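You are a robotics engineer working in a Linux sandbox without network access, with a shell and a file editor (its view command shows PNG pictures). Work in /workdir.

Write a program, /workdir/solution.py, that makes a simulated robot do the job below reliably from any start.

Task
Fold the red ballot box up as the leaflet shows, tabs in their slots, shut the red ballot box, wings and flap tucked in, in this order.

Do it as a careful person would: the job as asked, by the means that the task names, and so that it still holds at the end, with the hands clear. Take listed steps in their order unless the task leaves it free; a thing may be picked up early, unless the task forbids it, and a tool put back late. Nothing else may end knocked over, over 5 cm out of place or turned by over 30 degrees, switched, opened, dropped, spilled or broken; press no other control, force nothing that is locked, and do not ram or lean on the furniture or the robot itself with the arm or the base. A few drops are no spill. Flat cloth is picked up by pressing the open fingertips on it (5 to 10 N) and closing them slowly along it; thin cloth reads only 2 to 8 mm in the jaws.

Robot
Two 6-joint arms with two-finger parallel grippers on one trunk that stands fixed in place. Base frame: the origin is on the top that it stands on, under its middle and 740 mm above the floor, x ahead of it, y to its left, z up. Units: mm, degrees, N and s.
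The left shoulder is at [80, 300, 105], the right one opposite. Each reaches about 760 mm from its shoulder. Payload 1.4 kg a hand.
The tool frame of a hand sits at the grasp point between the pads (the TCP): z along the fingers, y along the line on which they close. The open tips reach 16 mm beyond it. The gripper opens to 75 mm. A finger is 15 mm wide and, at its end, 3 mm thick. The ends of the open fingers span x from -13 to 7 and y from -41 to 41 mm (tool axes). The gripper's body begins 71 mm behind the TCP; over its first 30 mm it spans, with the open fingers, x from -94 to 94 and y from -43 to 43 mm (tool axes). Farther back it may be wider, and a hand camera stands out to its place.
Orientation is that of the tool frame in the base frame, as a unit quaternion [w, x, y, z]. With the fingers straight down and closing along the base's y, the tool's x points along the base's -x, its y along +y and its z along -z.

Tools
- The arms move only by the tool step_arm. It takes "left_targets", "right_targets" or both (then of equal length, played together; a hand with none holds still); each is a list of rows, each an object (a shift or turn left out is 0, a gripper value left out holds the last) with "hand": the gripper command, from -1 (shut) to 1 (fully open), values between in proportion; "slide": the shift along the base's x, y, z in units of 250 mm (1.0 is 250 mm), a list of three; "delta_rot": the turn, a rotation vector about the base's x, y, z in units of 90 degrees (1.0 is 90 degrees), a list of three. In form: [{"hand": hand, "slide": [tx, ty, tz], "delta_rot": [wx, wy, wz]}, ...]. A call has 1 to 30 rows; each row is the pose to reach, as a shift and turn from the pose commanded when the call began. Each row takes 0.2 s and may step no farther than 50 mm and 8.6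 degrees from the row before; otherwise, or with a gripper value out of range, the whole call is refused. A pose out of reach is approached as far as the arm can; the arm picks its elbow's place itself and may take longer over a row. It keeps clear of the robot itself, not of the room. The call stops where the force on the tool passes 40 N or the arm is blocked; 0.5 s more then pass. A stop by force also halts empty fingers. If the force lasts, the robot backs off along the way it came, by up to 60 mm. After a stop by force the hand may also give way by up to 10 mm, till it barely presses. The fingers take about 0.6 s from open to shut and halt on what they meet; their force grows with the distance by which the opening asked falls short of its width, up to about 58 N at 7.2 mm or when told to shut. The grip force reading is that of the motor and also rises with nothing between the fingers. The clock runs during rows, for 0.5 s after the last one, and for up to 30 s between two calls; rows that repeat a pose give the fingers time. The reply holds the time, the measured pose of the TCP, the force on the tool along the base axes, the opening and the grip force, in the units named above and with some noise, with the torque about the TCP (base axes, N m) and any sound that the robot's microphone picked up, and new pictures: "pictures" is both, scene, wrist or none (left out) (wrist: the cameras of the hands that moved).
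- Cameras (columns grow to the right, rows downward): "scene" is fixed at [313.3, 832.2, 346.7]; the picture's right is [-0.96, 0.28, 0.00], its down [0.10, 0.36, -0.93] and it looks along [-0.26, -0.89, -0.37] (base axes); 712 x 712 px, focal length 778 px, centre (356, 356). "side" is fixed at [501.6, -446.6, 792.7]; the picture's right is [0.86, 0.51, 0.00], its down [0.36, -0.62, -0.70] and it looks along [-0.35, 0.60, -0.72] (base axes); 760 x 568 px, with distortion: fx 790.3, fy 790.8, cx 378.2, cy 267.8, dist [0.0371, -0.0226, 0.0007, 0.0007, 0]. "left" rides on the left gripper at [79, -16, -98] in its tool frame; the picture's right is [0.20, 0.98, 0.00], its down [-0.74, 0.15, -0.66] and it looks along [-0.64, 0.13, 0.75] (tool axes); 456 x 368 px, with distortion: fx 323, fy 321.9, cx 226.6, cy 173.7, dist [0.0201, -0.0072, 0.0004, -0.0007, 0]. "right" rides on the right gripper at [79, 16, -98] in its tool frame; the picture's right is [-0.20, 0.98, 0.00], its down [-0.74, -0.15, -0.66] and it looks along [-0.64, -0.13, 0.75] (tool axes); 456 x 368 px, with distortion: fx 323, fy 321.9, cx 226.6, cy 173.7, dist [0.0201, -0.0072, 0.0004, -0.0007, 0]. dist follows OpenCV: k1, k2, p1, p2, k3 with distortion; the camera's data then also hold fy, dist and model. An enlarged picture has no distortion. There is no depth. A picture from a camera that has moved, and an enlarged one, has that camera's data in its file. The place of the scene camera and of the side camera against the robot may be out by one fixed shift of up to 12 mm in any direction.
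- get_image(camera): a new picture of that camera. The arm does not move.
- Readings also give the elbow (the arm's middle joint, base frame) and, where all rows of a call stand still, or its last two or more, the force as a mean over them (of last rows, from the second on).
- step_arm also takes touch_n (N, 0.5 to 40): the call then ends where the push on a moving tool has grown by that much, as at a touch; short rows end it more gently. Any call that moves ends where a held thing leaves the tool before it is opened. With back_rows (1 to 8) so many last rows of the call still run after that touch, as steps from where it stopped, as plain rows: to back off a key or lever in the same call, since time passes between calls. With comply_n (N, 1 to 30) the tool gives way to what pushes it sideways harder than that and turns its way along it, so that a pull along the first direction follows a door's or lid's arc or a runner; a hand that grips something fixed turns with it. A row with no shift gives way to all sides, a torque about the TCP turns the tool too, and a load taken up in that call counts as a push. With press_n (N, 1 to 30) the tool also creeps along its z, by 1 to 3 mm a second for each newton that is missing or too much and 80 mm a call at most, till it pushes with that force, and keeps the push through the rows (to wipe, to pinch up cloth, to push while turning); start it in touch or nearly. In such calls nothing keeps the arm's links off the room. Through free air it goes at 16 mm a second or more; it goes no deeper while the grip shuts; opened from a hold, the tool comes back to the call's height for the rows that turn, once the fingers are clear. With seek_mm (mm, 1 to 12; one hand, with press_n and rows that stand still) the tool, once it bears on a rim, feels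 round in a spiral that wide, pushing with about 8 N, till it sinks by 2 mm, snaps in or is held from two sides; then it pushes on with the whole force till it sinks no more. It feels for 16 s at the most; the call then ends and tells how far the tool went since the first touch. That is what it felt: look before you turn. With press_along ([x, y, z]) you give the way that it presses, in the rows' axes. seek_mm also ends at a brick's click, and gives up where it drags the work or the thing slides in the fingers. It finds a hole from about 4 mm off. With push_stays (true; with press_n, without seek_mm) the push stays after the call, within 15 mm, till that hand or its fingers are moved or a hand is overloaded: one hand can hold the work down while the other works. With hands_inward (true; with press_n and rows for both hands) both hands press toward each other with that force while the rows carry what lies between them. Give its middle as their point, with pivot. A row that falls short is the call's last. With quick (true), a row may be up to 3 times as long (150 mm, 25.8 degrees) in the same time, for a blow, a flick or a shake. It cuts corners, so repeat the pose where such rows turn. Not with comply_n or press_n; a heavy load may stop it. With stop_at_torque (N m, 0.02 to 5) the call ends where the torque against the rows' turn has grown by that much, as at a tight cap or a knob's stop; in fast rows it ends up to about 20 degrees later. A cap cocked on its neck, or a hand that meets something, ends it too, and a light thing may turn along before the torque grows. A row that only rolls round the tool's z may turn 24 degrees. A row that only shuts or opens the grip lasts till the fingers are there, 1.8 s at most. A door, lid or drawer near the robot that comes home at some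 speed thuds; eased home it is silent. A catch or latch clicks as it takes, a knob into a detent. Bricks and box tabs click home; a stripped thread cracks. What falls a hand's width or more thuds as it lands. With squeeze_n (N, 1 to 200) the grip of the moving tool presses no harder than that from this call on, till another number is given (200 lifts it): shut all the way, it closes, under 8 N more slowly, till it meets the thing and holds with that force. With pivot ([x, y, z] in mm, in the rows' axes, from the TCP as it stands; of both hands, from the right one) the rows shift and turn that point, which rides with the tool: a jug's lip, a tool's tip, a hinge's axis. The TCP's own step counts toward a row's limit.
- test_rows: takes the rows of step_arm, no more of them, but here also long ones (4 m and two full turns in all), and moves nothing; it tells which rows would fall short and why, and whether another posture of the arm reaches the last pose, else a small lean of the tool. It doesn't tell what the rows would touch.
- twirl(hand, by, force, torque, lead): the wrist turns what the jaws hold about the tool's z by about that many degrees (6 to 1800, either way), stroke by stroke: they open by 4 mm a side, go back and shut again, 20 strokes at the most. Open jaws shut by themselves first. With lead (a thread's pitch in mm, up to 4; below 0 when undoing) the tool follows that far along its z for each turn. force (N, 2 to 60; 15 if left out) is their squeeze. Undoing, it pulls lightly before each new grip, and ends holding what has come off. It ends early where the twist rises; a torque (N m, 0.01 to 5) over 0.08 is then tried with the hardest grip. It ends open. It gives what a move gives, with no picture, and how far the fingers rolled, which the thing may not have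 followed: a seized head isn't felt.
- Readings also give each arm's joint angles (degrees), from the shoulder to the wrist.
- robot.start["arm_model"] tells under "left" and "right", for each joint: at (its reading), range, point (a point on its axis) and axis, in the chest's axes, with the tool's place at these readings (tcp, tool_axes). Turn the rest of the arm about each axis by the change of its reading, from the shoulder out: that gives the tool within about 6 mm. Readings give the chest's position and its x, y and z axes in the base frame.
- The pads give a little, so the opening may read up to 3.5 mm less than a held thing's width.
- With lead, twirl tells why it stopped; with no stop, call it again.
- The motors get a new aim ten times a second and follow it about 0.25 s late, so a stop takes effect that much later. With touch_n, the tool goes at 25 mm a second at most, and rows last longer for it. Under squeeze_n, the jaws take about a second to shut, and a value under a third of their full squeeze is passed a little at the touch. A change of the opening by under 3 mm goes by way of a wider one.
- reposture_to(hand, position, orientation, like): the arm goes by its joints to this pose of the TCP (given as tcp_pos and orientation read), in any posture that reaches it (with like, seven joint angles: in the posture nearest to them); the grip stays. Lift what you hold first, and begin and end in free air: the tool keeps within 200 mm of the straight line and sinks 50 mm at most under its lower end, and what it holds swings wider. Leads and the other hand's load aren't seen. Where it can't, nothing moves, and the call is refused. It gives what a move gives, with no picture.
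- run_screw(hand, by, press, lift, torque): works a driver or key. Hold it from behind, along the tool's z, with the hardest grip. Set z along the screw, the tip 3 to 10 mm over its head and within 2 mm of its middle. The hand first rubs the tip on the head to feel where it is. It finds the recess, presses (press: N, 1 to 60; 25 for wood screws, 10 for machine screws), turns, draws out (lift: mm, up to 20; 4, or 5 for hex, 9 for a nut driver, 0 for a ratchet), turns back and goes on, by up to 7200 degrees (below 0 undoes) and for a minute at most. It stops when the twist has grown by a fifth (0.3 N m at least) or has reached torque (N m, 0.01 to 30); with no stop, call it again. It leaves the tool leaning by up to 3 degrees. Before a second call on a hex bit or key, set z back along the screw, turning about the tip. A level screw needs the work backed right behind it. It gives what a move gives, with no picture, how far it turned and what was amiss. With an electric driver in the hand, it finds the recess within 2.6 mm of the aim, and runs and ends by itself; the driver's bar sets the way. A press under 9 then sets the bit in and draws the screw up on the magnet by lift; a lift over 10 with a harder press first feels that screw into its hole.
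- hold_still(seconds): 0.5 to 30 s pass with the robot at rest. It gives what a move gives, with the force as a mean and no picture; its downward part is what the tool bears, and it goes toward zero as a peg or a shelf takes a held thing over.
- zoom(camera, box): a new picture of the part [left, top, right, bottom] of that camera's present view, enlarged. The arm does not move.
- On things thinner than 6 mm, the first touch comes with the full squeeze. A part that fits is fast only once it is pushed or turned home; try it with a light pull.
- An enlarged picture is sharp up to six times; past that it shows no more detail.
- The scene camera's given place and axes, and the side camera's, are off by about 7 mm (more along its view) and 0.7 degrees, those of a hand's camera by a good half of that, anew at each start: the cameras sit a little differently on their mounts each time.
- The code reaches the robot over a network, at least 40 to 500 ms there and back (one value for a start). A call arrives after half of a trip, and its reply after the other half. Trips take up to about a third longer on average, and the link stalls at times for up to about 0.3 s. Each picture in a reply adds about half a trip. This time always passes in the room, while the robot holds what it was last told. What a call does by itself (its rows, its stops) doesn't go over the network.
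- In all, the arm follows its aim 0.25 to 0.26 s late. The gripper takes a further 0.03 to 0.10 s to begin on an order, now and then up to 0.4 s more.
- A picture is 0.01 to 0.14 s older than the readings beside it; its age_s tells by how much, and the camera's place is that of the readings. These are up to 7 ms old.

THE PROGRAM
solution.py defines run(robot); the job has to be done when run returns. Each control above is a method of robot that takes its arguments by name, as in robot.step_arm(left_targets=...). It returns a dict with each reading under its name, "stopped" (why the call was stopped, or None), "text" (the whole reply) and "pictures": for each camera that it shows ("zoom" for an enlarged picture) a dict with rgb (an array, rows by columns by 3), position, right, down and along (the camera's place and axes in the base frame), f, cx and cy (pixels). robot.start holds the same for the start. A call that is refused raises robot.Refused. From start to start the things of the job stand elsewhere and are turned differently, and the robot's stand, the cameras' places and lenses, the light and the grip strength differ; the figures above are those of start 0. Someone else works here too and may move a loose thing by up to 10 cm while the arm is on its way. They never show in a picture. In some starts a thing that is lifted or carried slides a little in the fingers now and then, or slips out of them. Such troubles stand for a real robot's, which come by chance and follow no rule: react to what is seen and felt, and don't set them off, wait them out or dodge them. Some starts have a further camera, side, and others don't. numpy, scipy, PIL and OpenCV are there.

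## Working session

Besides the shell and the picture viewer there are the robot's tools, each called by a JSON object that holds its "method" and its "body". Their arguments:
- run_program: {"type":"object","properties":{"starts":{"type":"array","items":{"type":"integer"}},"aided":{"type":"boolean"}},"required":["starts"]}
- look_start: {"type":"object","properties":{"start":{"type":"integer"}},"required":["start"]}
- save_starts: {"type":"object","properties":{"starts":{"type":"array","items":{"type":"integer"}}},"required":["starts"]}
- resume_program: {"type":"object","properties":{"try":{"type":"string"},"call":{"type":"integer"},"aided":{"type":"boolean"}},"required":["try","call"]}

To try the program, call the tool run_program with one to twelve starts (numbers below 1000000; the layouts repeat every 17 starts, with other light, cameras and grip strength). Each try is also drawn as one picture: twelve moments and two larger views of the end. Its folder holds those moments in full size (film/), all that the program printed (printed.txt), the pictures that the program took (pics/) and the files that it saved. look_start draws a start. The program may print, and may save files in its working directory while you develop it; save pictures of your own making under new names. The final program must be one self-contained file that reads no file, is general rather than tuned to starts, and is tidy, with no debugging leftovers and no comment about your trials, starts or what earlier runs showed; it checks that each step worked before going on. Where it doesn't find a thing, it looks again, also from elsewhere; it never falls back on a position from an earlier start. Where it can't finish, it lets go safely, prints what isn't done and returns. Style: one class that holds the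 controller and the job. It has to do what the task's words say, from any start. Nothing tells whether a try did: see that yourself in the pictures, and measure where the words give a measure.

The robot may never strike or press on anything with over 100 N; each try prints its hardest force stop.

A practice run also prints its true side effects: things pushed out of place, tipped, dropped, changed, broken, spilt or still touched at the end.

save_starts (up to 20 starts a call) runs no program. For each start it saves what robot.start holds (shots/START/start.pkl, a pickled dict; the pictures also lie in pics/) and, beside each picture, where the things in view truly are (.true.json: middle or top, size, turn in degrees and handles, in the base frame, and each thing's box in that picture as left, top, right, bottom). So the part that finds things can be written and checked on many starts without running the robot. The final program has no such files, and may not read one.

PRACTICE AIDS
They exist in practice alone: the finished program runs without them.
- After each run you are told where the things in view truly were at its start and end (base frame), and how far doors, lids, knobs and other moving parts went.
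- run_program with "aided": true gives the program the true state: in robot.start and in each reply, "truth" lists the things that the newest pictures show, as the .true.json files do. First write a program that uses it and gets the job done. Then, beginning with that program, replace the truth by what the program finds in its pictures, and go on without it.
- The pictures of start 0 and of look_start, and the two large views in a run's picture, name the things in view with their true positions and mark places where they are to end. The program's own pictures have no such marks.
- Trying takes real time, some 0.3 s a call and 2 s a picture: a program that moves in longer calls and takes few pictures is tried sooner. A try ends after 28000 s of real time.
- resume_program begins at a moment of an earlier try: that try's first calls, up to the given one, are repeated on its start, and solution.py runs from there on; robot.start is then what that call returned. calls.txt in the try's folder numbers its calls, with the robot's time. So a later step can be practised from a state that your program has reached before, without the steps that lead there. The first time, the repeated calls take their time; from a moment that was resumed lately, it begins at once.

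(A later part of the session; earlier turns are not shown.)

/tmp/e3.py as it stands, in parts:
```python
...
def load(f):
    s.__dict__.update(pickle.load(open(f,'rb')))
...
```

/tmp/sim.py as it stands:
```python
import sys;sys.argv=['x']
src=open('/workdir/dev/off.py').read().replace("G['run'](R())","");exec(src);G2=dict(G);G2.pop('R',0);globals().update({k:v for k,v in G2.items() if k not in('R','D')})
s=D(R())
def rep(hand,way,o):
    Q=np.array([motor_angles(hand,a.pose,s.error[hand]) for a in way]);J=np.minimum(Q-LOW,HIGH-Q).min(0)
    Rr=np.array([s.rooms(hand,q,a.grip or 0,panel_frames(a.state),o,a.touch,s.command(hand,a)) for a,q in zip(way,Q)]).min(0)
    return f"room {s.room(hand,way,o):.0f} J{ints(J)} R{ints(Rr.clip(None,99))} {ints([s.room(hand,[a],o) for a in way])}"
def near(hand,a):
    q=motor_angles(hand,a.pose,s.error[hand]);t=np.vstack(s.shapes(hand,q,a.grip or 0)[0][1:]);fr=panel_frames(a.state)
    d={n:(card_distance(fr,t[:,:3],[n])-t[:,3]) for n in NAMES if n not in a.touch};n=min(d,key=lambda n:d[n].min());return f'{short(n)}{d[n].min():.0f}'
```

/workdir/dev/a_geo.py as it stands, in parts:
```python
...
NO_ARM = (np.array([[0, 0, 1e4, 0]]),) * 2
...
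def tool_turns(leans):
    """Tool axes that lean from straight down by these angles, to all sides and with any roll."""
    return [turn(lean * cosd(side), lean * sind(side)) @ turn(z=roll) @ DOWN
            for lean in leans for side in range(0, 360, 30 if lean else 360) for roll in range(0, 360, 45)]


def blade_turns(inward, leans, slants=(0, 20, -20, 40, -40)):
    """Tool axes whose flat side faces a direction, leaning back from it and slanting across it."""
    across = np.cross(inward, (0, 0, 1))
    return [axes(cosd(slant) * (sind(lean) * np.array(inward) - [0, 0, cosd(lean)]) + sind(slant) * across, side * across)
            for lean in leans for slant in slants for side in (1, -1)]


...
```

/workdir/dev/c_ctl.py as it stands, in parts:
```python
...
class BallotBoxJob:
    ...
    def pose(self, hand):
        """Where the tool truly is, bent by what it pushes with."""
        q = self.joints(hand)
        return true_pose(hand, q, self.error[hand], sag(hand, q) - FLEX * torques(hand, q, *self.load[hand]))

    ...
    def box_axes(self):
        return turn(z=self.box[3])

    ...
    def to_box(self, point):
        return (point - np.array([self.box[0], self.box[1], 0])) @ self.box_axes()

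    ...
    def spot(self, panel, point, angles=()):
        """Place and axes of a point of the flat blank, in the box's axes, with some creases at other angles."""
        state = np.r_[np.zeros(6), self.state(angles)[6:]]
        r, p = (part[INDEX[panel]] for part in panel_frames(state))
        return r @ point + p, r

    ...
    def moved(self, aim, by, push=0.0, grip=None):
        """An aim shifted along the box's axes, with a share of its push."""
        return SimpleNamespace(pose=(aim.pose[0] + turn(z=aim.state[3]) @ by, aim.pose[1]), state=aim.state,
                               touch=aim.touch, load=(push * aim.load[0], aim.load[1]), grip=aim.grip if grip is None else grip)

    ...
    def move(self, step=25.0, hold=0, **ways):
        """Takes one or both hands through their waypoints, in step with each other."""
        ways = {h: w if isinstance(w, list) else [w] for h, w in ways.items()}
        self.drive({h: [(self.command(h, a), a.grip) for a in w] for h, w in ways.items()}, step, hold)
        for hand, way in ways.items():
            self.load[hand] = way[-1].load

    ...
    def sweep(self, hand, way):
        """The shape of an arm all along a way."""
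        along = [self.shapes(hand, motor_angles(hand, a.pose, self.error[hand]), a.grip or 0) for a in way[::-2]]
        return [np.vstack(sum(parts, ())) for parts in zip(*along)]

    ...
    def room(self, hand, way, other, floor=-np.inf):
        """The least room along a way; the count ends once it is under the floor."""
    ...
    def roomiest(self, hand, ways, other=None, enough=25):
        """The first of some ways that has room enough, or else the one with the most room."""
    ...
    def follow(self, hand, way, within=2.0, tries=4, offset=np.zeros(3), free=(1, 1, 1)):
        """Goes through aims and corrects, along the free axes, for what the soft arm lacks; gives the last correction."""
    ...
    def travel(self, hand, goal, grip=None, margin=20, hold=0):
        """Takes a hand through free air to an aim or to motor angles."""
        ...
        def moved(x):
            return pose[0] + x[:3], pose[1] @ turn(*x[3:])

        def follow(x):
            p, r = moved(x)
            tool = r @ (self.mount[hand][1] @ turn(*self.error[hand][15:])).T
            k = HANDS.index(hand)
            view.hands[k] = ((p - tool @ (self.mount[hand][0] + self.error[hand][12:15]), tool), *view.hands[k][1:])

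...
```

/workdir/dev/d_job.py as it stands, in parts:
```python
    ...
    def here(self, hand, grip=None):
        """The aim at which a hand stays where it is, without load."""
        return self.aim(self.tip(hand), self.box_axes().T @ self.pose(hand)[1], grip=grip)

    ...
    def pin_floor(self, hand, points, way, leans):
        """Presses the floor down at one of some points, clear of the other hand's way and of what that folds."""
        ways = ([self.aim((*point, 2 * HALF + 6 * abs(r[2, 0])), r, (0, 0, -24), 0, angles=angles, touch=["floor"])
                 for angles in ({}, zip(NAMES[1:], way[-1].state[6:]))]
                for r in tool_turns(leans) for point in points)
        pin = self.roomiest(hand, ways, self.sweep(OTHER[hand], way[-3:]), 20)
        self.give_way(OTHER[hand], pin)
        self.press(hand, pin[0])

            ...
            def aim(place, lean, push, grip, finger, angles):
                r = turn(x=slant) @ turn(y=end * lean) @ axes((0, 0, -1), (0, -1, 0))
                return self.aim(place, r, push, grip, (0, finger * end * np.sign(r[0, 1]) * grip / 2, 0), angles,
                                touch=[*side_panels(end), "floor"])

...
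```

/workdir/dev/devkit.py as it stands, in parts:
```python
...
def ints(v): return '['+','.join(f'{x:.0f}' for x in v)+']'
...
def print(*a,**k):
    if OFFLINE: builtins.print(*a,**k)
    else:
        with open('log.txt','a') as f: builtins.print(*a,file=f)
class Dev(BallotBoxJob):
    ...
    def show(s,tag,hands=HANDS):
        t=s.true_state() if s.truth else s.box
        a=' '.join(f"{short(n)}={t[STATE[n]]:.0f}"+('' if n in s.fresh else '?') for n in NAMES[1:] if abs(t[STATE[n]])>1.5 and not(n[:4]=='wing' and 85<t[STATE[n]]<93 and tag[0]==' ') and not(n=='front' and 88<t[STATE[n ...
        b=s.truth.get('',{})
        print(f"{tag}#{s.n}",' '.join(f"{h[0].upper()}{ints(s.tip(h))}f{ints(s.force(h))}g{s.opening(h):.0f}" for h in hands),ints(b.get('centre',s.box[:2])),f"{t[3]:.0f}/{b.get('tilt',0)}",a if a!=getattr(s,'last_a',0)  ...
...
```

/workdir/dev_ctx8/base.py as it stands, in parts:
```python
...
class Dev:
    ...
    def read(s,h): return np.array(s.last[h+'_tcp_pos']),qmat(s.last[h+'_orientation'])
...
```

{"method": "run_program", "body": {"starts": [21], "aided": true}}

```text
start 21: the program ran to its end; ended at 1037 s after 408 calls; force stops 1, the hardest at 40 N; side effects: none; picture: runs/064_start21/film.png
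truly, at the start (base frame, mm): red ballot box middle [127.0, 11.0, 2.0], turned -83.0 degrees; red ballot box left lid wing middle [287.0, 142.0, 2.0], turned to 0.0 degrees (shut 90.0, open 0.0); red ballot box left back ear middle [198.0, 141.0, 2.0], turned to 0.0 degrees (shut 90.0, open 0.0); loudspeaker middle [463.0, -500.0, 76.0], turned -90.0 degrees; red ballot box left inner wall middle [103.0, 209.0, 2.0], turned to 0.0 degrees (shut 90.0, open 0.0); red ballot box right lid wing middle [314.0, -77.0, 2.0], turned to 0.0 degrees (shut 90.0, open 0.0); red ballot box left wall top middle [107.0, 175.0, 2.0], turned to 0.0 degrees (shut 90.0, open 0.0); ballot box leaflet middle [511.0, 115.0, 133.0], turned -77.0 degrees; red ballot box left outer wall middle [111.0, 140.0, 2.0], turned to -0.0 degrees (shut 90.0, open 0.0); red ballot box right back ear middle [227.0, -97.0, 2.0], turned to -0.0 degrees (shut 90.0, open 0.0); red ballot box lid middle [301.0, 32.0, 2.0], turned to -0.0 degrees (shut 90.0, open 0.0); red ballot box tuck flap middle [382.0, 42.0, 2.0], turned to -0.0 degrees (shut 90.0, open 0.0); red ballot box right inner wall middle [151.0, -186.0, 2.0], turned to 0.0 degrees (shut 90.0, open 0.0); red ballot box right wall top middle [147.0, -152.0, 2.0], turned to 0.0 degrees (shut 90.0, open 0.0); red ballot box back wall middle [214.0, 22.0, 2.0], turned to -0.0 degrees (shut 90.0, open 0.0); red ballot box right outer wall middle [143.0, -118.0, 2.0], turned to -0.0 degrees (shut 90.0, open 0.0)
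truly, at the end (base frame, mm): red ballot box middle [197.0, -65.0, 2.0], turned -14.0 degrees; red ballot box front wall middle [176.0, -150.0, 2.0], turned to 0.5 degrees (shut 90.0, open 0.0); red ballot box left front ear middle [59.0, -120.0, 2.0], turned to 0.3 degrees (shut 90.0, open 0.0); red ballot box right front ear middle [292.0, -178.0, 2.0], turned to 0.2 degrees (shut 90.0, open 0.0); red ballot box left lid wing middle [132.0, 131.0, 2.0], turned to 0.1 degrees (shut 90.0, open 0.0); red ballot box lid middle [239.0, 105.0, 2.0], turned to -0.0 degrees (shut 90.0, open 0.0); red ballot box left back ear middle [101.0, 48.0, 2.0], turned to 0.3 degrees (shut 90.0, open 0.0); red ballot box left outer wall middle [71.0, -34.0, 2.0], turned to 0.3 degrees (shut 90.0, open 0.0); red ballot box right outer wall middle [323.0, -96.0, 2.0], turned to 0.3 degrees (shut 90.0, open 0.0); red ballot box back wall middle [218.0, 21.0, 2.0], turned to 0.0 degrees (shut 90.0, open 0.0); red ballot box tuck flap middle [259.0, 185.0, 2.0], turned to 0.2 degrees (shut 90.0, open 0.0); red ballot box left wall top middle [37.0, -25.0, 2.0], turned to -0.1 degrees (shut 90.0, open 0.0); red ballot box right wall top middle [357.0, -105.0, 2.0], turned to 0.3 degrees (shut 90.0, open 0.0); red ballot box left inner wall middle [4.0, -17.0, 2.0], turned to -0.0 degrees (shut 90.0, open 0.0); red ballot box right back ear middle [334.0, -10.0, 2.0], turned to 0.3 degrees (shut 90.0, open 0.0); red ballot box right inner wall middle [390.0, -113.0, 2.0], turned to -0.1 degrees (shut 90.0, open 0.0)
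truly, parts that move: red ballot box left lid wing turns from 90 (shut) to 0 (open) degrees: 0 at the start, 0 to 0.1 on the way, 0.1 at the end; red ballot box left back ear turns from 90 (shut) to 0 (open) degrees: 0 at the start, -0.1 to 0.3 on the way, 0.3 at the end; red ballot box left inner wall turns from 90 (shut) to 0 (open) degrees: 0 at the start, 0 to 0 on the way, -0 at the end; red ballot box right lid wing turns from 90 (shut) to 0 (open) degrees: 0 at the start, 0 to 0.4 on the way, 0.3 at the end; red ballot box left wall top turns from 90 (shut) to 0 (open) degrees: 0 at the start, -0.1 to 0 on the way, -0.1 at the end; red ballot box left outer wall turns from 90 (shut) to 0 (open) degrees: -0 at the start, -0 to 0.3 on the way, 0.3 at the end; red ballot box right back ear turns from 90 (shut) to 0 (open) degrees: -0 at the start, -0 to 0.4 on the way, 0.3 at the end; red ballot box lid turns from 90 (shut) to 0 (open) degrees: -0 at the start, -0.1 to -0 on the way, -0 at the end
UNFINISHED the front wall is not raised n 408 t 1035.6 real 1287
```

```bash
cd /workdir && cut -c1-190 runs/064_start21/log.txt | head -150
```

```text
found [140.  28.   0. 276.] [127.0, 11.0, 2.0] ['scene', 'side']
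share [0.99, 0.95] apexes 0
still True 29 [127.0, 11.0, 2.0]
still True 52 [127.0, 11.0, 2.0]
share [0.99, 0.95, 0.85, 0.91, 0.9, 0.78, 0.86, 0.9, 0.99, 0.95, 1.0, 0.34, 0.89, 0.36, 0.93, 0.85, 0.83, 0.62, 0.74, 0.85, 0.25, 0.3] apexes 6
[125.4  13.7   0.  276.8] {'left': array([ 1. , -1.9,  2.9,  0.1, -0.8, -0. ,  0.5, -0.4,  0.5, -0.7,  1.4, -1.5, -2.2,  0.1,  3.9,  0.1, -0. ,  0. ]), 'right': array([-29.4,  -6.9,  -1.4,  
gauge [-1.6  3.1  0. ] 359.7820336685651
STEP the front wall is not raised ['front'] t 100.8 real 110
STEP the blank could not be turned () t 100.8 real 110
look#68  [164,-36,2] -45/0 
 see x1 ag0.94 least0.60 13s 
STEP the blank could not be turned () t 134.4 real 150
look#86  [191,-68,2] -17/0 
 see x1 ag0.92 least0.60 11s 
STEP the blank could not be turned () t 178.7 real 195
look#104  [197,-72,2] -12/0 
 see x1 ag0.91 least0.56 10s 
STEP the front wall's edge could not be lifted ['front'] t 214.5 real 232
 lack[-0,-2,-3]off[0,0,0]#111 R[45,-125,7]f[1,-1,1]g0 [197,-72,2] -12/0 
 lack[1,-1,-1]off[-0,-2,-2]#112 R[44,-126,5]f[-0,1,0]g0 [197,-72,2] -12/0 
 lack[0,0,4]off[-0,-2,-2]#115 R[44,-129,2]f[1,-10,1]g0 [197,-72,2] -12/0 
 lack[-0,-0,-7]off[-0,-2,1]#116 R[48,-104,20]f[-1,-0,-0]g0 [197,-72,2] -12/0 
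 lack[-0,-0,-5]off[-0,-2,-5]#117 R[51,-96,27]f[-1,-0,-1]g0 [197,-72,2] -12/0 
 lack[-0,-0,-2]off[-0,-2,-9]#118 R[53,-88,36]f[1,-0,0]g0 [197,-72,2] -12/0 
 lack[-0,-0,2]off[-0,-2,-10]#119 R[53,-81,44]f[0,0,0]g0 [197,-72,2] -12/0 
look#128  [197,-72,2] -12/0 
 see x1 ag0.90 least0.56 24s 
STEP the front wall's edge could not be lifted ['front'] t 274.6 real 302
 lack[-1,1,-3]off[0,0,0]#134 R[46,-128,8]f[1,0,0]g0 [197,-72,2] -12/0 
 lack[-1,0,-0]off[-1,1,-3]#135 R[46,-128,5]f[0,-0,1]g0 [197,-72,2] -12/0 
 lack[-0,0,4]off[-1,1,-3]#138 R[45,-129,2]f[-1,-10,2]g0 [197,-72,2] -12/0 
 lack[0,0,6]off[-1,1,0]#139 R[45,-128,7]f[0,-10,-1]g0 [197,-72,2] -12/0 F=5
 lack[-0,-0,-14]off[-1,1,5]#140 R[53,-92,36]f[1,0,0]g0 [197,-72,2] -12/0 
 lack[-0,-0,-5]off[-1,1,-4]#141 R[53,-84,39]f[-1,-1,-2]g0 [197,-72,2] -12/0 
 lack[-0,-0,1]off[-1,1,-8]#142 R[55,-75,46]f[-1,-0,-0]g0 [197,-72,2] -12/0 
look#151  [197,-72,2] -12/0 
 see x1 ag0.91 least0.62 26s 
STEP the front wall's edge could not be lifted ['front'] t 336.6 real 380
 lack[-5,3,1]off[0,0,0]#157 R[50,-130,4]f[-1,0,0]g0 [197,-72,2] -12/0 
 lack[-0,2,2]off[-4,3,1]#158 R[45,-129,3]f[1,0,0]g0 [197,-72,2] -12/0 
 lack[1,-0,0]off[-4,4,2]#159 R[44,-127,4]f[0,-0,-0]g0 [197,-72,2] -12/0 
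 lack[0,0,3]off[-4,4,2]#162 R[43,-128,2]f[1,-12,2]g0 [197,-72,2] -12/0 
TEXT 163 ['stopped in row 2 (left hand): the force on the tool passed its limit at 40 N (the readings are from after the stop); the commanded pose is now the measured one']
Trouble: stopped in row 2 (left hand): the force on the tool passed its limit at 40 N (the readings are from after the stop); the commanded pose is now the measured one.
look#177  [197,-70,2] -13/0 
 see x1 ag0.90 least0.56 19s ERR P-3
STEP the front wall's edge could not be lifted ['front'] t 398.9 real 450
 lack[-0,-3,-6]off[0,0,0]#183 R[45,-124,10]f[-0,1,0]g0 [197,-70,2] -13/0 
 lack[0,0,0]off[-0,-2,-4]#184 R[45,-127,4]f[1,-0,0]g0 [197,-70,2] -13/0 
 lack[0,0,3]off[-0,-2,-4]#187 R[44,-128,2]f[0,-12,7]g0 [197,-70,2] -13/0 
 lack[0,0,7]off[-0,-2,-2]#188 R[43,-129,5]f[1,-8,-1]g0 [197,-70,2] -13/0 F=4
 lack[-0,-0,-14]off[-0,-2,4]#189 R[51,-97,37]f[-0,-0,-0]g0 [197,-70,2] -13/0 
 lack[-0,-0,-5]off[-0,-2,-5]#190 R[51,-89,39]f[-0,-1,-1]g0 [197,-70,2] -13/0 
 lack[-0,-0,1]off[-0,-2,-9]#191 R[53,-80,45]f[-0,-1,-0]g0 [197,-70,2] -13/0 
look#200  [197,-70,2] -13/0 
 see x1 ag0.91 least0.56 21s ERR P-4
Trouble: the front wall's edge could not be lifted.
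look#208  [197,-70,2] -13/0 
 see x1 ag0.90 least0.56 22s ERR P-4
STEP the front wall is not raised ['front'] t 487.8 real 556
STEP the front wall's edge could not be lifted ['front'] t 487.8 real 556
 lack[-1,1,-2]off[0,0,0]#214 R[46,-128,6]f[-0,0,1]g0 [197,-70,2] -13/0 
 lack[-1,0,-1]off[-1,1,-1]#215 R[46,-127,6]f[-0,-1,0]g0 [197,-70,2] -13/0 
 lack[-1,-0,1]off[-2,1,-2]#216 R[46,-127,4]f[-0,-0,2]g0 [197,-70,2] -13/0 
 lack[0,0,4]off[-2,1,-2]#219 R[44,-128,2]f[1,-10,2]g0 [197,-70,2] -13/0 
 lack[0,0,6]off[-2,1,1]#220 R[43,-128,7]f[1,-10,-2]g0 [197,-69,2] -13/0 F=5
 lack[-0,-0,-16]off[-2,1,6]#221 R[49,-93,38]f[1,-0,-1]g0 [197,-69,2] -13/0 
 lack[-0,-0,-8]off[-2,1,-4]#222 R[49,-84,42]f[-0,-0,-1]g0 [197,-69,2] -13/0 
 lack[-0,-0,2]off[-2,1,-10]#223 R[50,-77,44]f[-0,0,-1]g0 [197,-69,2] -13/0 
look#232  [197,-69,2] -13/0 
 see x1 ag0.90 least0.56 22s ERR P-4
STEP the front wall's edge could not be lifted ['front'] t 549.6 real 634
 lack[-2,0,-3]off[0,0,0]#237 R[47,-128,8]f[0,0,0]g0 [197,-69,2] -13/0 
 lack[-1,0,0]off[-2,0,-2]#238 R[46,-127,5]f[-1,-0,0]g0 [197,-69,2] -13/0 
 lack[0,0,4]off[-2,0,-2]#241 R[45,-129,2]f[-0,-9,-0]g0 [197,-69,2] -13/0 
 lack[0,0,4]off[-2,0,1]#242 R[45,-128,9]f[1,-9,-2]g0 [197,-69,2] -13/0 F=7
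 lack[-0,-0,-15]off[-2,0,4]#243 R[52,-91,38]f[0,-0,0]g0 [197,-69,2] -13/0 
 lack[-0,-0,-5]off[-2,0,-6]#244 R[53,-84,39]f[-1,-1,0]g0 [197,-69,2] -13/0 
 lack[-0,-0,0]off[-2,0,-10]#245 R[55,-74,46]f[-0,-0,-1]g0 [197,-69,2] -13/0 
look#254  [197,-69,2] -13/0 
 see x1 ag0.91 least0.56 24s ERR P-4
STEP the front wall's edge could not be lifted ['front'] t 608.1 real 714
 lack[-1,1,-2]off[0,0,0]#260 R[46,-128,6]f[0,1,1]g0 [197,-69,2] -13/0 
 lack[-0,1,0]off[-1,1,-1]#261 R[45,-128,4]f[0,-1,0]g0 [197,-69,2] -13/0 
 lack[-0,0,3]off[-1,1,-1]#264 R[46,-128,2]f[1,-13,3]g0 [197,-68,2] -13/0 
 lack[0,-0,-4]off[-1,1,1]#265 R[44,-109,17]f[0,-0,-2]g0 [197,-67,2] -13/0 
 lack[-0,-0,-10]off[-1,1,-2]#266 R[49,-94,32]f[1,-1,-0]g0 [197,-67,2] -13/0 
 lack[-0,-0,-2]off[-1,1,-10]#267 R[49,-89,36]f[0,-1,-1]g0 [197,-67,2] -13/0 
 lack[-0,-0,3]off[-1,1,-12]#268 R[49,-82,43]f[1,-1,-1]g0 [197,-67,2] -13/0 
look#277  [197,-67,2] -13/0 
 see x1 ag0.90 least0.56 27s ERR P-5
STEP the front wall's edge could not be lifted ['front'] t 666.3 real 793
 lack[-1,-0,-1]off[0,0,0]#283 R[46,-127,6]f[0,1,1]g0 [197,-67,2] -13/0 
 lack[0,0,4]off[0,0,0]#286 R[45,-128,2]f[1,-10,-0]g0 [197,-67,2] -13/0 
 lack[-0,-0,-9]off[0,0,3]#287 R[49,-103,22]f[-1,1,-0]g0 [197,-67,2] -14/0 
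 lack[-0,-0,-7]off[0,0,-4]#288 R[51,-93,29]f[1,0,-0]g0 [197,-67,2] -14/0 
 lack[-0,-0,-2]off[0,0,-10]#289 R[53,-85,36]f[0,-0,0]g0 [197,-67,2] -14/0 
 lack[-0,-0,1]off[0,0,-11]#290 R[55,-78,45]f[-0,-1,1]g0 [197,-67,2] -14/0 
look#299  [197,-67,2] -14/0 
 see x1 ag0.90 least0.56 23s ERR P-5
Trouble: the front wall's edge could not be lifted.
look#307  [197,-67,2] -14/0 
 see x1 ag0.91 least0.56 20s ERR P-5
STEP the front wall is not raised ['front'] t 755.4 real 909
STEP the front wall's edge could not be lifted ['front'] t 755.4 real 909
 lack[-1,-2,-5]off[0,0,0]#313 R[46,-125,10]f[0,1,0]g0 [197,-67,2] -14/0 
 lack[1,-1,-1]off[-0,-2,-4]#314 R[44,-126,6]f[-0,0,1]g0 [197,-67,2] -14/0 
 lack[-0,0,1]off[-0,-3,-5]#315 R[45,-128,4]f[-1,1,1]g0 [197,-67,2] -14/0 
 lack[0,0,3]off[-0,-3,-5]#318 R[44,-129,2]f[1,-8,1]g0 [197,-67,2] -14/0 
 lack[-0,-0,-8]off[-0,-3,-2]#319 R[49,-104,20]f[0,1,-0]g0 [197,-67,2] -14/0 
 lack[-0,-0,-5]off[-0,-3,-8]#320 R[51,-96,27]f[-1,-0,-0]g0 [197,-67,2] -14/0 
 lack[-0,-0,-1]off[-0,-3,-12]#321 R[54,-88,35]f[0,-1,-1]g0 [197,-67,2] -14/0 
 lack[-0,-0,4]off[-0,-3,-12]#322 R[55,-80,42]f[-1,-0,-0]g0 [197,-67,2] -14/0 
look#331  [197,-67,2] -14/0 
 see x1 ag0.91 least0.56 26s ERR P-5
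STEP the front wall's edge could not be lifted ['front'] t 817.1 real 993
 lack[-1,0,-1]off[0,0,0]#336 R[46,-128,6]f[0,-1,0]g0 [197,-67,2] -14/0 
 lack[0,1,0]off[-1,0,-1]#337 R[45,-128,5]f[0,1,-0]g0 [197,-67,2] -14/0 
 lack[0,0,4]off[-1,0,-1]#340 R[44,-128,2]f[1,-8,-0]g0 [197,-67,2] -14/0 
 lack[0,0,5]off[-1,0,2]#341 R[44,-128,8]f[1,-6,-2]g0 [197,-66,2] -14/0 F=6
 lack[0,0,2]off[-1,0,6]#342 R[43,-127,21]f[-0,-8,-3]g0 [197,-66,3] -14/2 F=13 B=2
 lack[-0,-0,-16]off[-1,0,8]#343 R[55,-84,51]f[-0,0,1]g0 [197,-66,2] -14/0 
 lack[-0,-0,-5]off[-1,0,-2]#344 R[53,-75,51]f[-1,-0,-0]g0 [197,-66,2] -14/0 
look#353  [197,-66,2] -14/0 
 see x1 ag0.90 least0.56 26s ERR P-5
STEP the front wall's edge could not be lifted ['front'] t 877.8 real 1083
 lack[1,1,-3]off[0,0,0]#360 R[44,-128,8]f[-0,1,1]g0 [197,-66,2] -14/0 
 lack[-1,0,-1]off[1,1,-3]#361 R[46,-127,5]f[-1,-1,0]g0 [197,-66,2] -14/0 
 lack[-0,0,3]off[1,1,-3]#364 R[46,-128,2]f[2,-13,5]g0 [197,-66,2] -14/0 
 lack[-0,0,8]off[1,1,-0]#365 R[45,-128,4]f[-1,-9,-2]g0 [197,-65,2] -14/0 F=2
 lack[-0,-0,-17]off[1,1,6]#366 R[50,-98,39]f[-0,-1,-0]g0 [197,-65,2] -14/0 
 lack[-0,-0,-7]off[1,1,-3]#367 R[49,-92,41]f[-0,-1,-1]g0 [197,-65,2] -14/0 
 lack[-0,-0,1]off[1,1,-9]#368 R[50,-83,45]f[-1,-1,-0]g0 [197,-65,2] -14/0 
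look#377  [197,-65,2] -14/0 
 see x1 ag0.90 least0.56 26s ERR P-5
STEP the front wall's edge could not be lifted ['front'] t 941.1 real 1178
 lack[0,0,-2]off[0,0,0]#383 R[45,-127,7]f[-1,1,0]g0 [197,-65,2] -14/0 
 lack[-0,1,0]off[0,0,-2]#384 R[45,-128,5]f[-0,1,0]g0 [197,-65,2] -14/0 
 lack[0,0,4]off[0,0,-2]#387 R[44,-128,2]f[1,-9,-1]g0 [197,-65,2] -14/0 
 lack[0,0,5]off[0,0,1]#388 R[43,-128,8]f[1,-8,-2]g0 [197,-65,2] -14/0 F=6
 lack[-0,-0,-16]off[0,0,5]#389 R[52,-93,39]f[-0,0,0]g0 [197,-65,2] -14/0 
 lack[-0,-0,-7]off[0,0,-5]#390 R[50,-88,41]f[0,-0,-1]g0 [197,-65,2] -14/0 
 lack[-0,-0,-1]off[0,0,-10]#391 R[54,-79,47]f[-1,-0,0]g0 [197,-65,2] -14/0 
look#400  [197,-65,2] -14/0 
 see x1 ag0.90 least0.56 22s ERR P-5
Trouble: the front wall's edge could not be lifted.
look#408  [197,-65,2] -14/0 
 see x1 ag0.90 least0.56 20s ERR P-5
UNFINISHED the front wall is not raised
```

View /workdir/runs/064_start21/film.png

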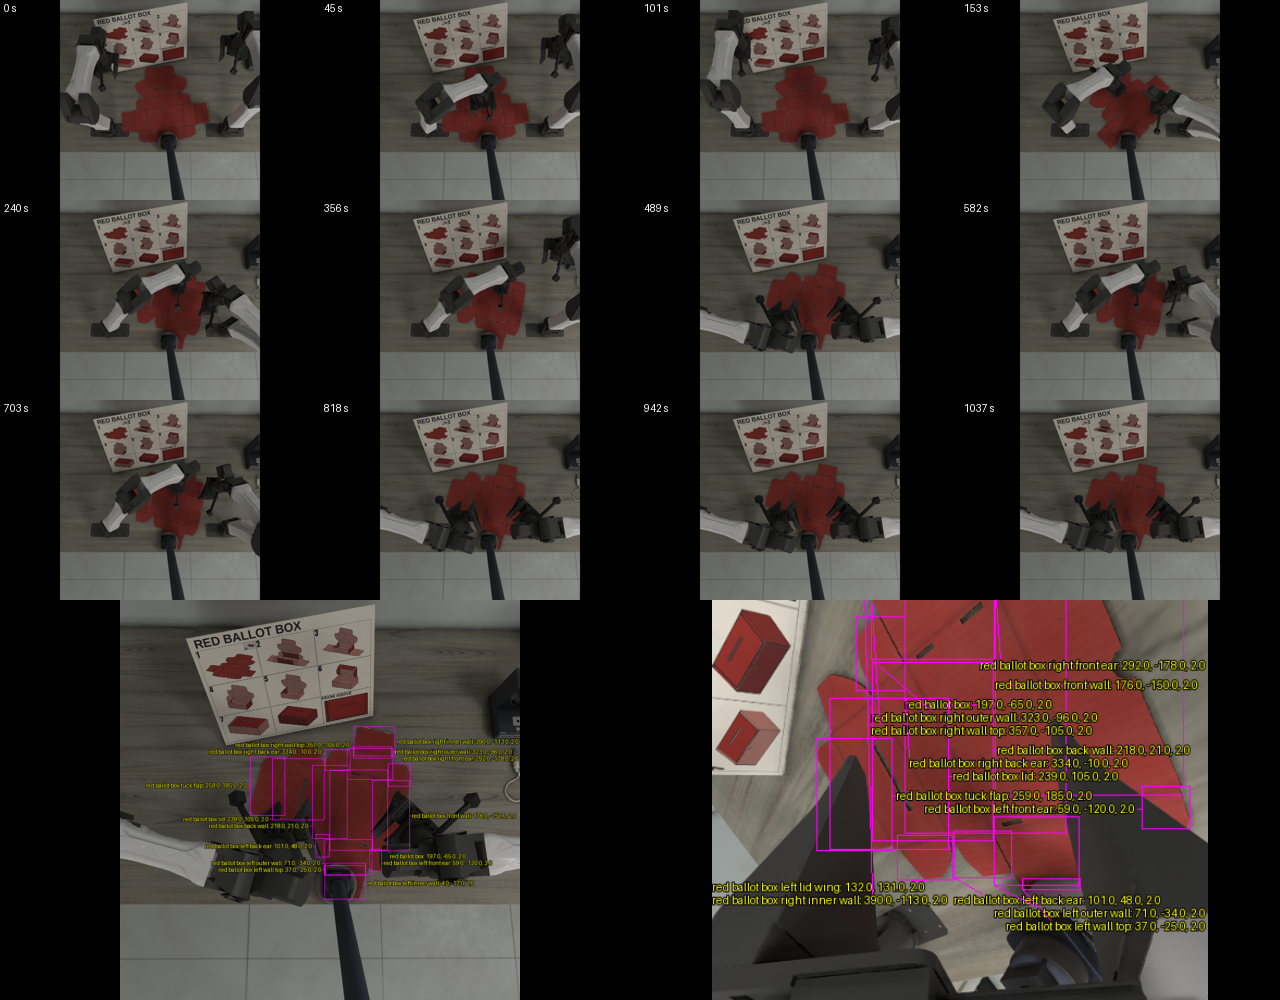

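```bash
cd /workdir && ls runs | head -40 | tr '\n' ' '; ls runs/020* runs/018* | head -40; for d in runs/01[5-9]* runs/02[0-4]*; do echo "== $d"; tail -n 14 $d/printed.txt | cut -c1-170; done
```

```text
002_start13 002_start16 003_start13 004_start11 005_start11 006_start11 007_start3 008_start11 009_start3 009_start8 010_start11 010_start3 011_start11 012_start11 013_start11 014_start11 014_start3 015_start11 016_start11 017_start11 018_start11 019_start11 020_start11 021_start11 022_start11 023_start11 024_start11 025_start11 026_start11 027_start11 028_start11 029_start11 030_start11 031_start11 032_start11 033_start11 034_start11 035_start11 036_start11 037_start11 runs/018_start11:
calls.txt
ck_A.pkl
film
film.png
pics
printed.txt
solution.py
v059_A_scene.jpg
v060_A_side.jpg

runs/020_start11:
calls.txt
film
film.png
pics
printed.txt
solution.py
v061_a_scene.jpg
v093_a_scene.jpg
== runs/015_start11
pin#52 L[308,-135,112]f[-1,1,-0]g0 R[0,3,8]f[-0,1,24]g0 [186,17,2] 80/0 
down#54 L[232,-5,10]f[2,-0,9]g30 R[0,3,8]f[-0,0,24]g0 [186,17,2] 80/0 
push#55 L[219,-2,9]f[11,-1,4]g31 R[0,3,8]f[-1,1,24]g0 [186,16,2] 80/0 
a4#57 L[202,6,24]f[-0,0,-0]g30 [186,16,2] 80/0 
a10#58 L[195,7,39]f[1,-0,-1]g30 [186,16,2] 80/0 
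a20#59 L[190,3,59]f[0,0,0]g30 [186,16,2] 80/0 
a30#60 L[182,2,77]f[-0,0,-0]g30 [186,16,2] 80/0 
a40#61 L[172,0,93]f[0,0,-1]g30 [186,16,2] 80/0 
off#64 L[223,1,93]f[-2,1,0]g30 R[0,3,8]f[-3,-1,25]g0 [186,16,2] 80/0 
== runs/016_start11
pin#52 L[308,-135,112]f[-1,1,-0]g0 R[0,3,8]f[-1,1,24]g0 [186,17,2] 80/0 
down [242.3  -1.7   3. ] [ 0.4 -0.1  0.5] lean 14.7 level -0.6 [np.float64(0.0), np.float64(-0.0), np.float64(-0.0)]
push [232.7  -1.2   1.2] [ 9.7 -1.1  1.7] lean 14.5 level -0.1 [np.float64(0.0), np.float64(-0.0), np.float64(-0.0)]
z4 [232.5  -0.9   2.1] [ 7.5 -1.1 -1.1] lean 14.4 level -0.2 [np.float64(0.4), np.float64(-0.0), np.float64(-0.0)]
z7 [232.3  -0.6   3.7] [6.6 0.4 0. ] lean 14.4 level -0.3 [np.float64(1.0), np.float64(-0.0), np.float64(-0.0)]
z11 [232.2  -0.6   7.4] [ 6.7 -0.3 -0.3] lean 14.4 level -0.2 [np.float64(1.6), np.float64(1.1), np.float64(0.9)]
z16 [231.5  -0.6  12.6] [ 6.   0.3 -0.6] lean 14.5 level -0.1 [np.float64(2.1), np.float64(2.9), np.float64(2.8)]
down [242.1  -1.7   3. ] [2.8 0.5 3.7] lean 44.6 level -1.0 [np.float64(0.4), np.float64(0.9), np.float64(1.0)]
push [231.5   1.1   1. ] [10.4  0.7  2.1] lean 44.6 level 0.4 [np.float64(0.0), np.float64(0.1), np.float64(0.3)]
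z4 [231.5   0.9   0.9] [ 7.2  0.5 -0.2] lean 44.5 level 0.2 [np.float64(0.0), np.float64(0.1), np.float64(0.3)]
z7 [231.3   0.9   1.3] [ 6.8  0.3 -0.6] lean 44.5 level 0.3 [np.float64(0.2), np.float64(0.1), np.float64(0.3)]
z11 [231.1   1.    5.9] [ 5.7  0.9 -0.6] lean 44.6 level 0.3 [np.float64(1.2), np.float64(1.4), np.float64(1.3)]
z16 [230.2   1.1  13.6] [ 7.2  1.1 -0.3] lean 44.4 level 0.2 [np.float64(1.6), np.float64(4.2), np.float64(4.2)]
== runs/017_start11
pin#52 L[308,-135,112]f[-1,1,-0]g0 R[-0,2,8]f[-0,1,24]g0 [186,17,2] 80/0 
push [230.8  -0.2   3. ] [ 7.6 -0.7  4.7] [0,-0,-0]
a20 [211.3   3.4  30.1] [-0.3  0.4 -1.7] [0,0,0]
a40 [198.8   0.9  52.3] [ 0.7  0.4 -0.4] [0,0,0]
a60 [181.7  -0.1  67.4] [ 0.4  0.9 -1.9] [0,0,0]
off [239.7  -0.7  58.6] [-0.2  2.  -0.3] [0,0,0]
 [58,-56,160,65,76,52] [-25,119,165,7,7]
 [30,-22,148,51,71,22] [19,146,131,6,4]
 [161,-64,162,74,108,-29] [-28,150,230,-4,8]
 [30,-52,161,68,71,-157] [-28,156,167,-4,5]
== runs/018_start11
A#60 L[177,379,112]f[-1,1,-0]g0 R[181,-213,129]f[-3,0,-1]g0 [220,-48,2] 61/0 
right [221.7 -44.7   0.   60.7]
CHECK A call 60 t 131.3 real 27
== runs/019_start11
[200.  -80.    0.   39.8]
A#63 L[92,55,39]f[0,1,-1]g0 R[-52,-38,41]f[1,0,-1]g0 [197,-62,2] 57/0 
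[198.7 -58.6   0.   57. ]
[200. -80.   0.  -0.]
A#75 L[48,87,42]f[0,-0,0]g0 R[-42,-90,40]f[1,0,-2]g0 [189,-82,2] 25/0 
[190.6 -78.6   0.   24.9]
CHECK A call 75 t 155.1 real 71
== runs/020_start11
free [-34,0,4][-4.5 -0.2 13.4] [-18,-4,4][-1.9  0.5  8.1] [8,-16,4][-1.1  0.6 -0.1] [30,-21,14][-1.5  0.7  1. ] [51,-25,27][-0.9  1.  -1.4]
closed [132,-0,4][5.8 0.7 9.5] [126,-1,4][2.9 0.1 4.5] [104,-9,4][-0.2 -0.  -0.3] [92,-8,8][ 0.5 -0.5  0.9] [81,-8,13][0.4 0.3 0.2]
closed y [130,2,5][1.6 2.7 9.1] [129,4,5][1.6 6.9 9.6] [128,-34,5][1.  4.  5.1] [125,-93,13][ 1.1  1.  -0.7] [124,-117,22][-0.2  1.3 -0.5]
open [131,-1,5][2.1 0.6 7. ] [121,-4,5][ 2.  -1.3  4.1] [111,-5,7][0.6 0.8 0.4] [100,-4,11][ 0.3  0.  -0.4] [91,-4,17][ 0.6  0.1 -0.1]
end#93 L[80,-3,53]f[0,0,0]g30 R[-58,4,10]f[-1,3,32]g0 [198,36,2] 79/0 
== runs/021_start11
    s.slide_blank(np.array([200,-80,0.]));s.snap('A','side',overlay=True);print(s.box[:4]);s.show('A');s.cheat();print(s.box[:4])
    ~~~~~~~~~~~~~^^^^^^^^^^^^^^^^^^^^^^^^
  File "solution.py", line 959, in slide_blank
    self.move(15, hold=1, **ways)
    ~~~~~~~~~^^^^^^^^^^^^^^^^^^^^
  File "solution.py", line 620, in move
    self.drive({h: [(self.command(h, a), a.grip) for a in w] for h, w in ways.items()}, step, hold)
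    ~~~~~~~~~~^^^^^^^^^^^^^^^^^^^^^^^^^^^^^^^^^^^^^^^^^^^^^^^^^^^^^^^^^^^^^^^^^^^^^^^^^^^^^^^^^^^^^
  File "solution.py", line 993, in drive
    return super().drive(ways,*a,**k)
           ~~~~~~~~~~~~~^^^^^^^^^^^^^
  File "solution.py", line 655, in drive
    raise Unfinished(reply["stopped"] or "a pose was out of reach")
<run_path>.Unfinished: stopped in row 14 (right hand): the force on the tool passed its limit at 40 N (the readings are from after the stop); the commanded pose is now th
== runs/022_start11
    ~~~~~~~~~^^^^^^^^^^^^^^^^^^^^^^^^^^^^^^^^^^^^^^^^^^^^^^^^^^^^^^^^^^^^
                                np.r_[-self.force(hand)[:2].clip(-7, 7), -10])
                                ^^^^^^^^^^^^^^^^^^^^^^^^^^^^^^^^^^^^^^^^^^^^^^
                 for hand, (point, r) in grips.items()})
                 ^^^^^^^^^^^^^^^^^^^^^^^^^^^^^^^^^^^^^^^
  File "solution.py", line 620, in move
    self.drive({h: [(self.command(h, a), a.grip) for a in w] for h, w in ways.items()}, step, hold)
    ~~~~~~~~~~^^^^^^^^^^^^^^^^^^^^^^^^^^^^^^^^^^^^^^^^^^^^^^^^^^^^^^^^^^^^^^^^^^^^^^^^^^^^^^^^^^^^^
  File "solution.py", line 992, in drive
    return super().drive(ways,*a,**k)
           ~~~~~~~~~~~~~^^^^^^^^^^^^^
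  File "solution.py", line 655, in drive
    raise Unfinished(reply["stopped"] or "a pose was out of reach")
<run_path>.Unfinished: a pose was out of reach
== runs/023_start11
    ~~~~~~~~~^^^^^^^^^^^^^^^^^^^^^^^^^^^^^^^^^^^^^^^^^^^^^^^^^^^^^^^^^^^^
                                np.r_[-self.force(hand)[:2].clip(-7, 7), -10])
                                ^^^^^^^^^^^^^^^^^^^^^^^^^^^^^^^^^^^^^^^^^^^^^^
                 for hand, (point, r) in grips.items()})
                 ^^^^^^^^^^^^^^^^^^^^^^^^^^^^^^^^^^^^^^^
  File "solution.py", line 620, in move
    self.drive({h: [(self.command(h, a), a.grip) for a in w] for h, w in ways.items()}, step, hold)
    ~~~~~~~~~~^^^^^^^^^^^^^^^^^^^^^^^^^^^^^^^^^^^^^^^^^^^^^^^^^^^^^^^^^^^^^^^^^^^^^^^^^^^^^^^^^^^^^
  File "solution.py", line 992, in drive
    return super().drive(ways,*a,**k)
           ~~~~~~~~~~~~~^^^^^^^^^^^^^
  File "solution.py", line 655, in drive
    raise Unfinished(reply["stopped"] or "a pose was out of reach")
<run_path>.Unfinished: a pose was out of reach
== runs/024_start11
Traceback (most recent call last):
  File "solution.py", line 1167, in run
    s.raise_front('right');s.check('front')
    ~~~~~~~~~~~~~^^^^^^^^^
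  File "solution.py", line 1057, in raise_front
    self.scoop_front(hand, x)
    ~~~~~~~~~~~~~~~~^^^^^^^^^
  File "solution.py", line 1064, in scoop_front
    way = self.roomiest(hand, ([self.moved(w[0], (0, -30, z)) for z in (45, 0)] + w for w in ways), MAST_BALLS, 18)
TypeError: Dev.roomiest() takes from 3 to 4 positional arguments but 5 were given
```

```bash
cd /workdir && cp dev/exp.py dev/exp_main.py && cat > dev/exp.py <<'E'
def run(robot):
    s=Dev(robot);hand='right'
    try:
        def ways(lean,radial,grip=40):
            for x in (45,-45,20):
              for r in blade_turns((0,1,0),(lean,),(0,6,-6)):
                way=[]
                for angle,up in ((0,-3),(3,1),(10,3),(18,3.3),(26,3.3),(36,3.3)):
                    place,frame=s.spot('front',(x,-119.3,-1.5),{'front':angle})
                    way.append(s.aim(place,r,frame@(0,radial,up),grip,(0,-np.sign(r[1,1])*grip/2,0),{'front':angle},touch=['front']))
                yield way
        pinned=False
        for lean,radial,split in ((15,6,1),(15,6,0),(8,8,0),(28,6,0)):
            print('VAR',lean,radial,split)
            way=s.roomiest(hand,ways(lean,radial),NO_ARM,12)
            if not pinned: s.pin_floor('left',product((45,0),(10,25)),way,(0,20,35));pinned=True
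            s.travel(hand,s.moved(way[0],(0,-9,20)))
            offset=s.follow(hand,s.moved(way[0],(0,-9,4)),1.5,3)
            down=s.moved(way[0],offset+(0,-8,-1));down.load=(way[0].load[0]*(0,0,1),way[0].load[1])
            s.move(6,hold=1,**{hand:down});s.show('down',[hand])
            s.move(5,hold=2,**{hand:s.moved(way[0],offset+(0,0,-1),1)});s.show('push',[hand])
            lack=(way[0].pose[0]-s.pose(hand)[0])@s.box_axes();print(lack,offset)
            offset=-lack*(0,1,0)
            if split:
                for a in way[1:]: s.move(3,**{hand:s.moved(a,offset,1)});s.show('lift',[hand])
            else: s.move(4,**{hand:[s.moved(a,offset,1) for a in way[1:]]});s.show('lift',[hand])
            s.move(4,**{hand:[s.moved(a,offset,1) for a in way[-2:1:-1]]});s.show('back',[hand])
            s.move(12,**{hand:[s.here(hand),s.moved(way[-1],(0,-45,0))]});s.show('off',[hand])
            if s.truth['front']['now']>4: break
    except Exception: print(traceback.format_exc())
    builtins.print(open('log.txt').read())
E
./mk 064_start21 104
```

```text
/workdir/runs/064_start21/ck_104.pkl call 104
```

{"method": "resume_program", "body": {"try": "064_start21", "call": 104, "aided": true}}

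```text
start 21: the program ran to its end; ended at 216 s after 0 calls; force stops 0; side effects: none; picture: runs/065_start21/film.png
truly, at the start (base frame, mm): red ballot box middle [127.0, 11.0, 2.0], turned -83.0 degrees; red ballot box left lid wing middle [287.0, 142.0, 2.0], turned to 0.0 degrees (shut 90.0, open 0.0); red ballot box left back ear middle [198.0, 141.0, 2.0], turned to 0.0 degrees (shut 90.0, open 0.0); loudspeaker middle [463.0, -500.0, 76.0], turned -90.0 degrees; red ballot box left inner wall middle [103.0, 209.0, 2.0], turned to 0.0 degrees (shut 90.0, open 0.0); red ballot box right lid wing middle [314.0, -77.0, 2.0], turned to 0.0 degrees (shut 90.0, open 0.0); red ballot box left wall top middle [107.0, 175.0, 2.0], turned to 0.0 degrees (shut 90.0, open 0.0); ballot box leaflet middle [511.0, 115.0, 133.0], turned -77.0 degrees; red ballot box left outer wall middle [111.0, 140.0, 2.0], turned to -0.0 degrees (shut 90.0, open 0.0); red ballot box right back ear middle [227.0, -97.0, 2.0], turned to -0.0 degrees (shut 90.0, open 0.0); red ballot box lid middle [301.0, 32.0, 2.0], turned to -0.0 degrees (shut 90.0, open 0.0); red ballot box tuck flap middle [382.0, 42.0, 2.0], turned to -0.0 degrees (shut 90.0, open 0.0); red ballot box right inner wall middle [151.0, -186.0, 2.0], turned to 0.0 degrees (shut 90.0, open 0.0); red ballot box right wall top middle [147.0, -152.0, 2.0], turned to 0.0 degrees (shut 90.0, open 0.0); red ballot box back wall middle [214.0, 22.0, 2.0], turned to -0.0 degrees (shut 90.0, open 0.0); red ballot box right outer wall middle [143.0, -118.0, 2.0], turned to -0.0 degrees (shut 90.0, open 0.0)
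truly, at the end (base frame, mm): red ballot box middle [197.0, -72.0, 2.0], turned -12.0 degrees; red ballot box front wall middle [178.0, -158.0, 2.0], turned to 0.0 degrees (shut 90.0, open 0.0); red ballot box left front ear middle [61.0, -131.0, 2.0], turned to 0.5 degrees (shut 90.0, open 0.0); red ballot box right front ear middle [296.0, -183.0, 2.0], turned to 0.3 degrees (shut 90.0, open 0.0); red ballot box left lid wing middle [126.0, 122.0, 2.0], turned to 0.1 degrees (shut 90.0, open 0.0); red ballot box left outer wall middle [70.0, -45.0, 2.0], turned to 0.1 degrees (shut 90.0, open 0.0); red ballot box lid middle [234.0, 99.0, 2.0], turned to 0.0 degrees (shut 90.0, open 0.0); red ballot box left back ear middle [98.0, 38.0, 2.0], turned to 0.2 degrees (shut 90.0, open 0.0); red ballot box right outer wall middle [324.0, -100.0, 2.0], turned to 0.0 degrees (shut 90.0, open 0.0); red ballot box back wall middle [216.0, 14.0, 2.0], turned to -0.0 degrees (shut 90.0, open 0.0); red ballot box left wall top middle [36.0, -37.0, 2.0], turned to -0.0 degrees (shut 90.0, open 0.0); red ballot box tuck flap middle [252.0, 179.0, 2.0], turned to 0.3 degrees (shut 90.0, open 0.0); red ballot box right wall top middle [358.0, -107.0, 2.0], turned to 0.6 degrees (shut 90.0, open 0.0); red ballot box left inner wall middle [2.0, -30.0, 2.0], turned to 0.0 degrees (shut 90.0, open 0.0); red ballot box right back ear middle [333.0, -13.0, 2.0], turned to 0.3 degrees (shut 90.0, open 0.0); red ballot box right inner wall middle [391.0, -115.0, 2.0], turned to -0.0 degrees (shut 90.0, open 0.0)
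truly, parts that move: red ballot box left lid wing turns from 90 (shut) to 0 (open) degrees: 0 at the start, 0 to 0.1 on the way, 0.1 at the end; red ballot box left back ear turns from 90 (shut) to 0 (open) degrees: 0 at the start, -0.1 to 0.2 on the way, 0.2 at the end; red ballot box left inner wall turns from 90 (shut) to 0 (open) degrees: 0 at the start, 0 to 0 on the way, 0 at the end; red ballot box right lid wing turns from 90 (shut) to 0 (open) degrees: 0 at the start, 0 to 0.4 on the way, 0.4 at the end; red ballot box left wall top turns from 90 (shut) to 0 (open) degrees: 0 at the start, -0.1 to 0 on the way, -0 at the end; red ballot box left outer wall turns from 90 (shut) to 0 (open) degrees: -0 at the start, -0 to 0.1 on the way, 0.1 at the end; red ballot box right back ear turns from 90 (shut) to 0 (open) degrees: -0 at the start, -0 to 0.4 on the way, 0.3 at the end; red ballot box lid turns from 90 (shut) to 0 (open) degrees: -0 at the start, -0 to -0 on the way, 0 at the end
VAR 15 6 1
Traceback (most recent call last):
  File "solution.py", line 2009, in run
    if not pinned: s.pin_floor('left',product((45,0),(10,25)),way,(0,20,35));pinned=True
                   ~~~~~~~~~~~^^^^^^^^^^^^^^^^^^^^^^^^^^^^^^^^^^^^^^^^^^^^^^
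  File "solution.py", line 1261, in pin_floor
    pin = self.roomiest(hand, ways, self.sweep(OTHER[hand], way[-3:]), 20)
  File "solution.py", line 1931, in roomiest
    t=time.time();w=super().roomiest(hand,ways,other,*a,**k);o=s.shape(OTHER[hand]) if other is None else other
                    ~~~~~~~~~~~~~~~~^^^^^^^^^^^^^^^^^^^^^^^^
  File "solution.py", line 856, in roomiest
    raise Unfinished(f"the {hand} hand has no room to work")
<run_path>.Unfinished: the left hand has no room to work
```

```bash
cd /workdir && cat dev/exp.py | head -5 && cat > /tmp/e12.py <<'E'
exec(open('/tmp/sim.py').read())
print(s.box[:4])
hand='right'
def ways(lean,radial,grip=40):
    for x in (45,-45,20):
      for r in blade_turns((0,1,0),(lean,),(0,6,-6)):
        way=[]
        for angle,up in ((0,-3),(3,1),(10,3),(18,3.3),(26,3.3),(36,3.3)):
            place,frame=s.spot('front',(x,-119.3,-1.5),{'front':angle})
            way.append(s.aim(place,r,frame@(0,radial,up),grip,(0,-np.sign(r[1,1])*grip/2,0),{'front':angle},touch=['front']))
        yield way
for lean in (8,15,22,28):
    way=s.roomiest(hand,ways(lean,6),NO_ARM,12);print(lean,ints(s.to_box(way[0].pose[0])),rep(hand,way,NO_ARM))
    for p in product((45,0),(10,25,40)):
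        ws=([s.aim((*p,3+6*abs(r[2,0])),r,(0,0,-24),0,touch=['floor'])] for r in tool_turns((0,20,35)))
        o=s.sweep(hand,way[-3:]);m=-50
        for w in ws: m=max(m,s.room('left',w,o,m))
        print('  ',p,round(m))
E
./mk 064_start21 104; time python3 /tmp/e12.py
```

```text
def run(robot):
    s=Dev(robot);hand='right'
    try:
        def ways(lean,radial,grip=40):
            for x in (45,-45,20):
/workdir/runs/064_start21/ck_104.pkl call 104
[194.9 -70.    0.  347.5]
8 [45,-99,3] room 28 J[147,85,43,27,83,85] R[93,81,99,37,28,99] [28,29,33,35,35,35]
   (45, 10) 42
   (45, 25) 37
   (45, 40) 28
   (0, 10) 41
   (0, 25) 39
   (0, 40) 27
15 [45,-100,5] room 31 J[152,81,40,30,77,88] R[76,74,99,37,31,99] [31,33,35,35,35,34]
   (45, 10) 42
   (45, 25) 41
   (45, 40) 28
   (0, 10) 41
   (0, 25) 39
   (0, 40) 27
22 [45,-101,7] room 33 J[156,79,36,34,70,92] R[60,68,99,37,33,99] [35,35,35,35,34,33]
   (45, 10) 42
   (45, 25) 41
   (45, 40) 28
   (0, 10) 41
   (0, 25) 39
   (0, 40) 27
28 [45,-102,9] room 32 J[158,77,33,36,64,95] R[47,62,99,37,32,99] [35,35,35,34,33,32]
   (45, 10) 42
   (45, 25) 41
   (45, 40) 28
   (0, 10) 41
   (0, 25) 40
   (0, 40) 27
real	0m10.136s
user	0m10.122s
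sys	0m0.052s
```

```bash
cd /workdir && python3 - <<'E'
p='dev/d_job.py';t=open(p).read()
t=t.replace("                for r in tool_turns(leans) for point in points)","                for r, point in product(tool_turns(leans), points))")
open(p,'w').write(t)
E
./mk 064_start21 104
```

```text
/workdir/runs/064_start21/ck_104.pkl call 104
```

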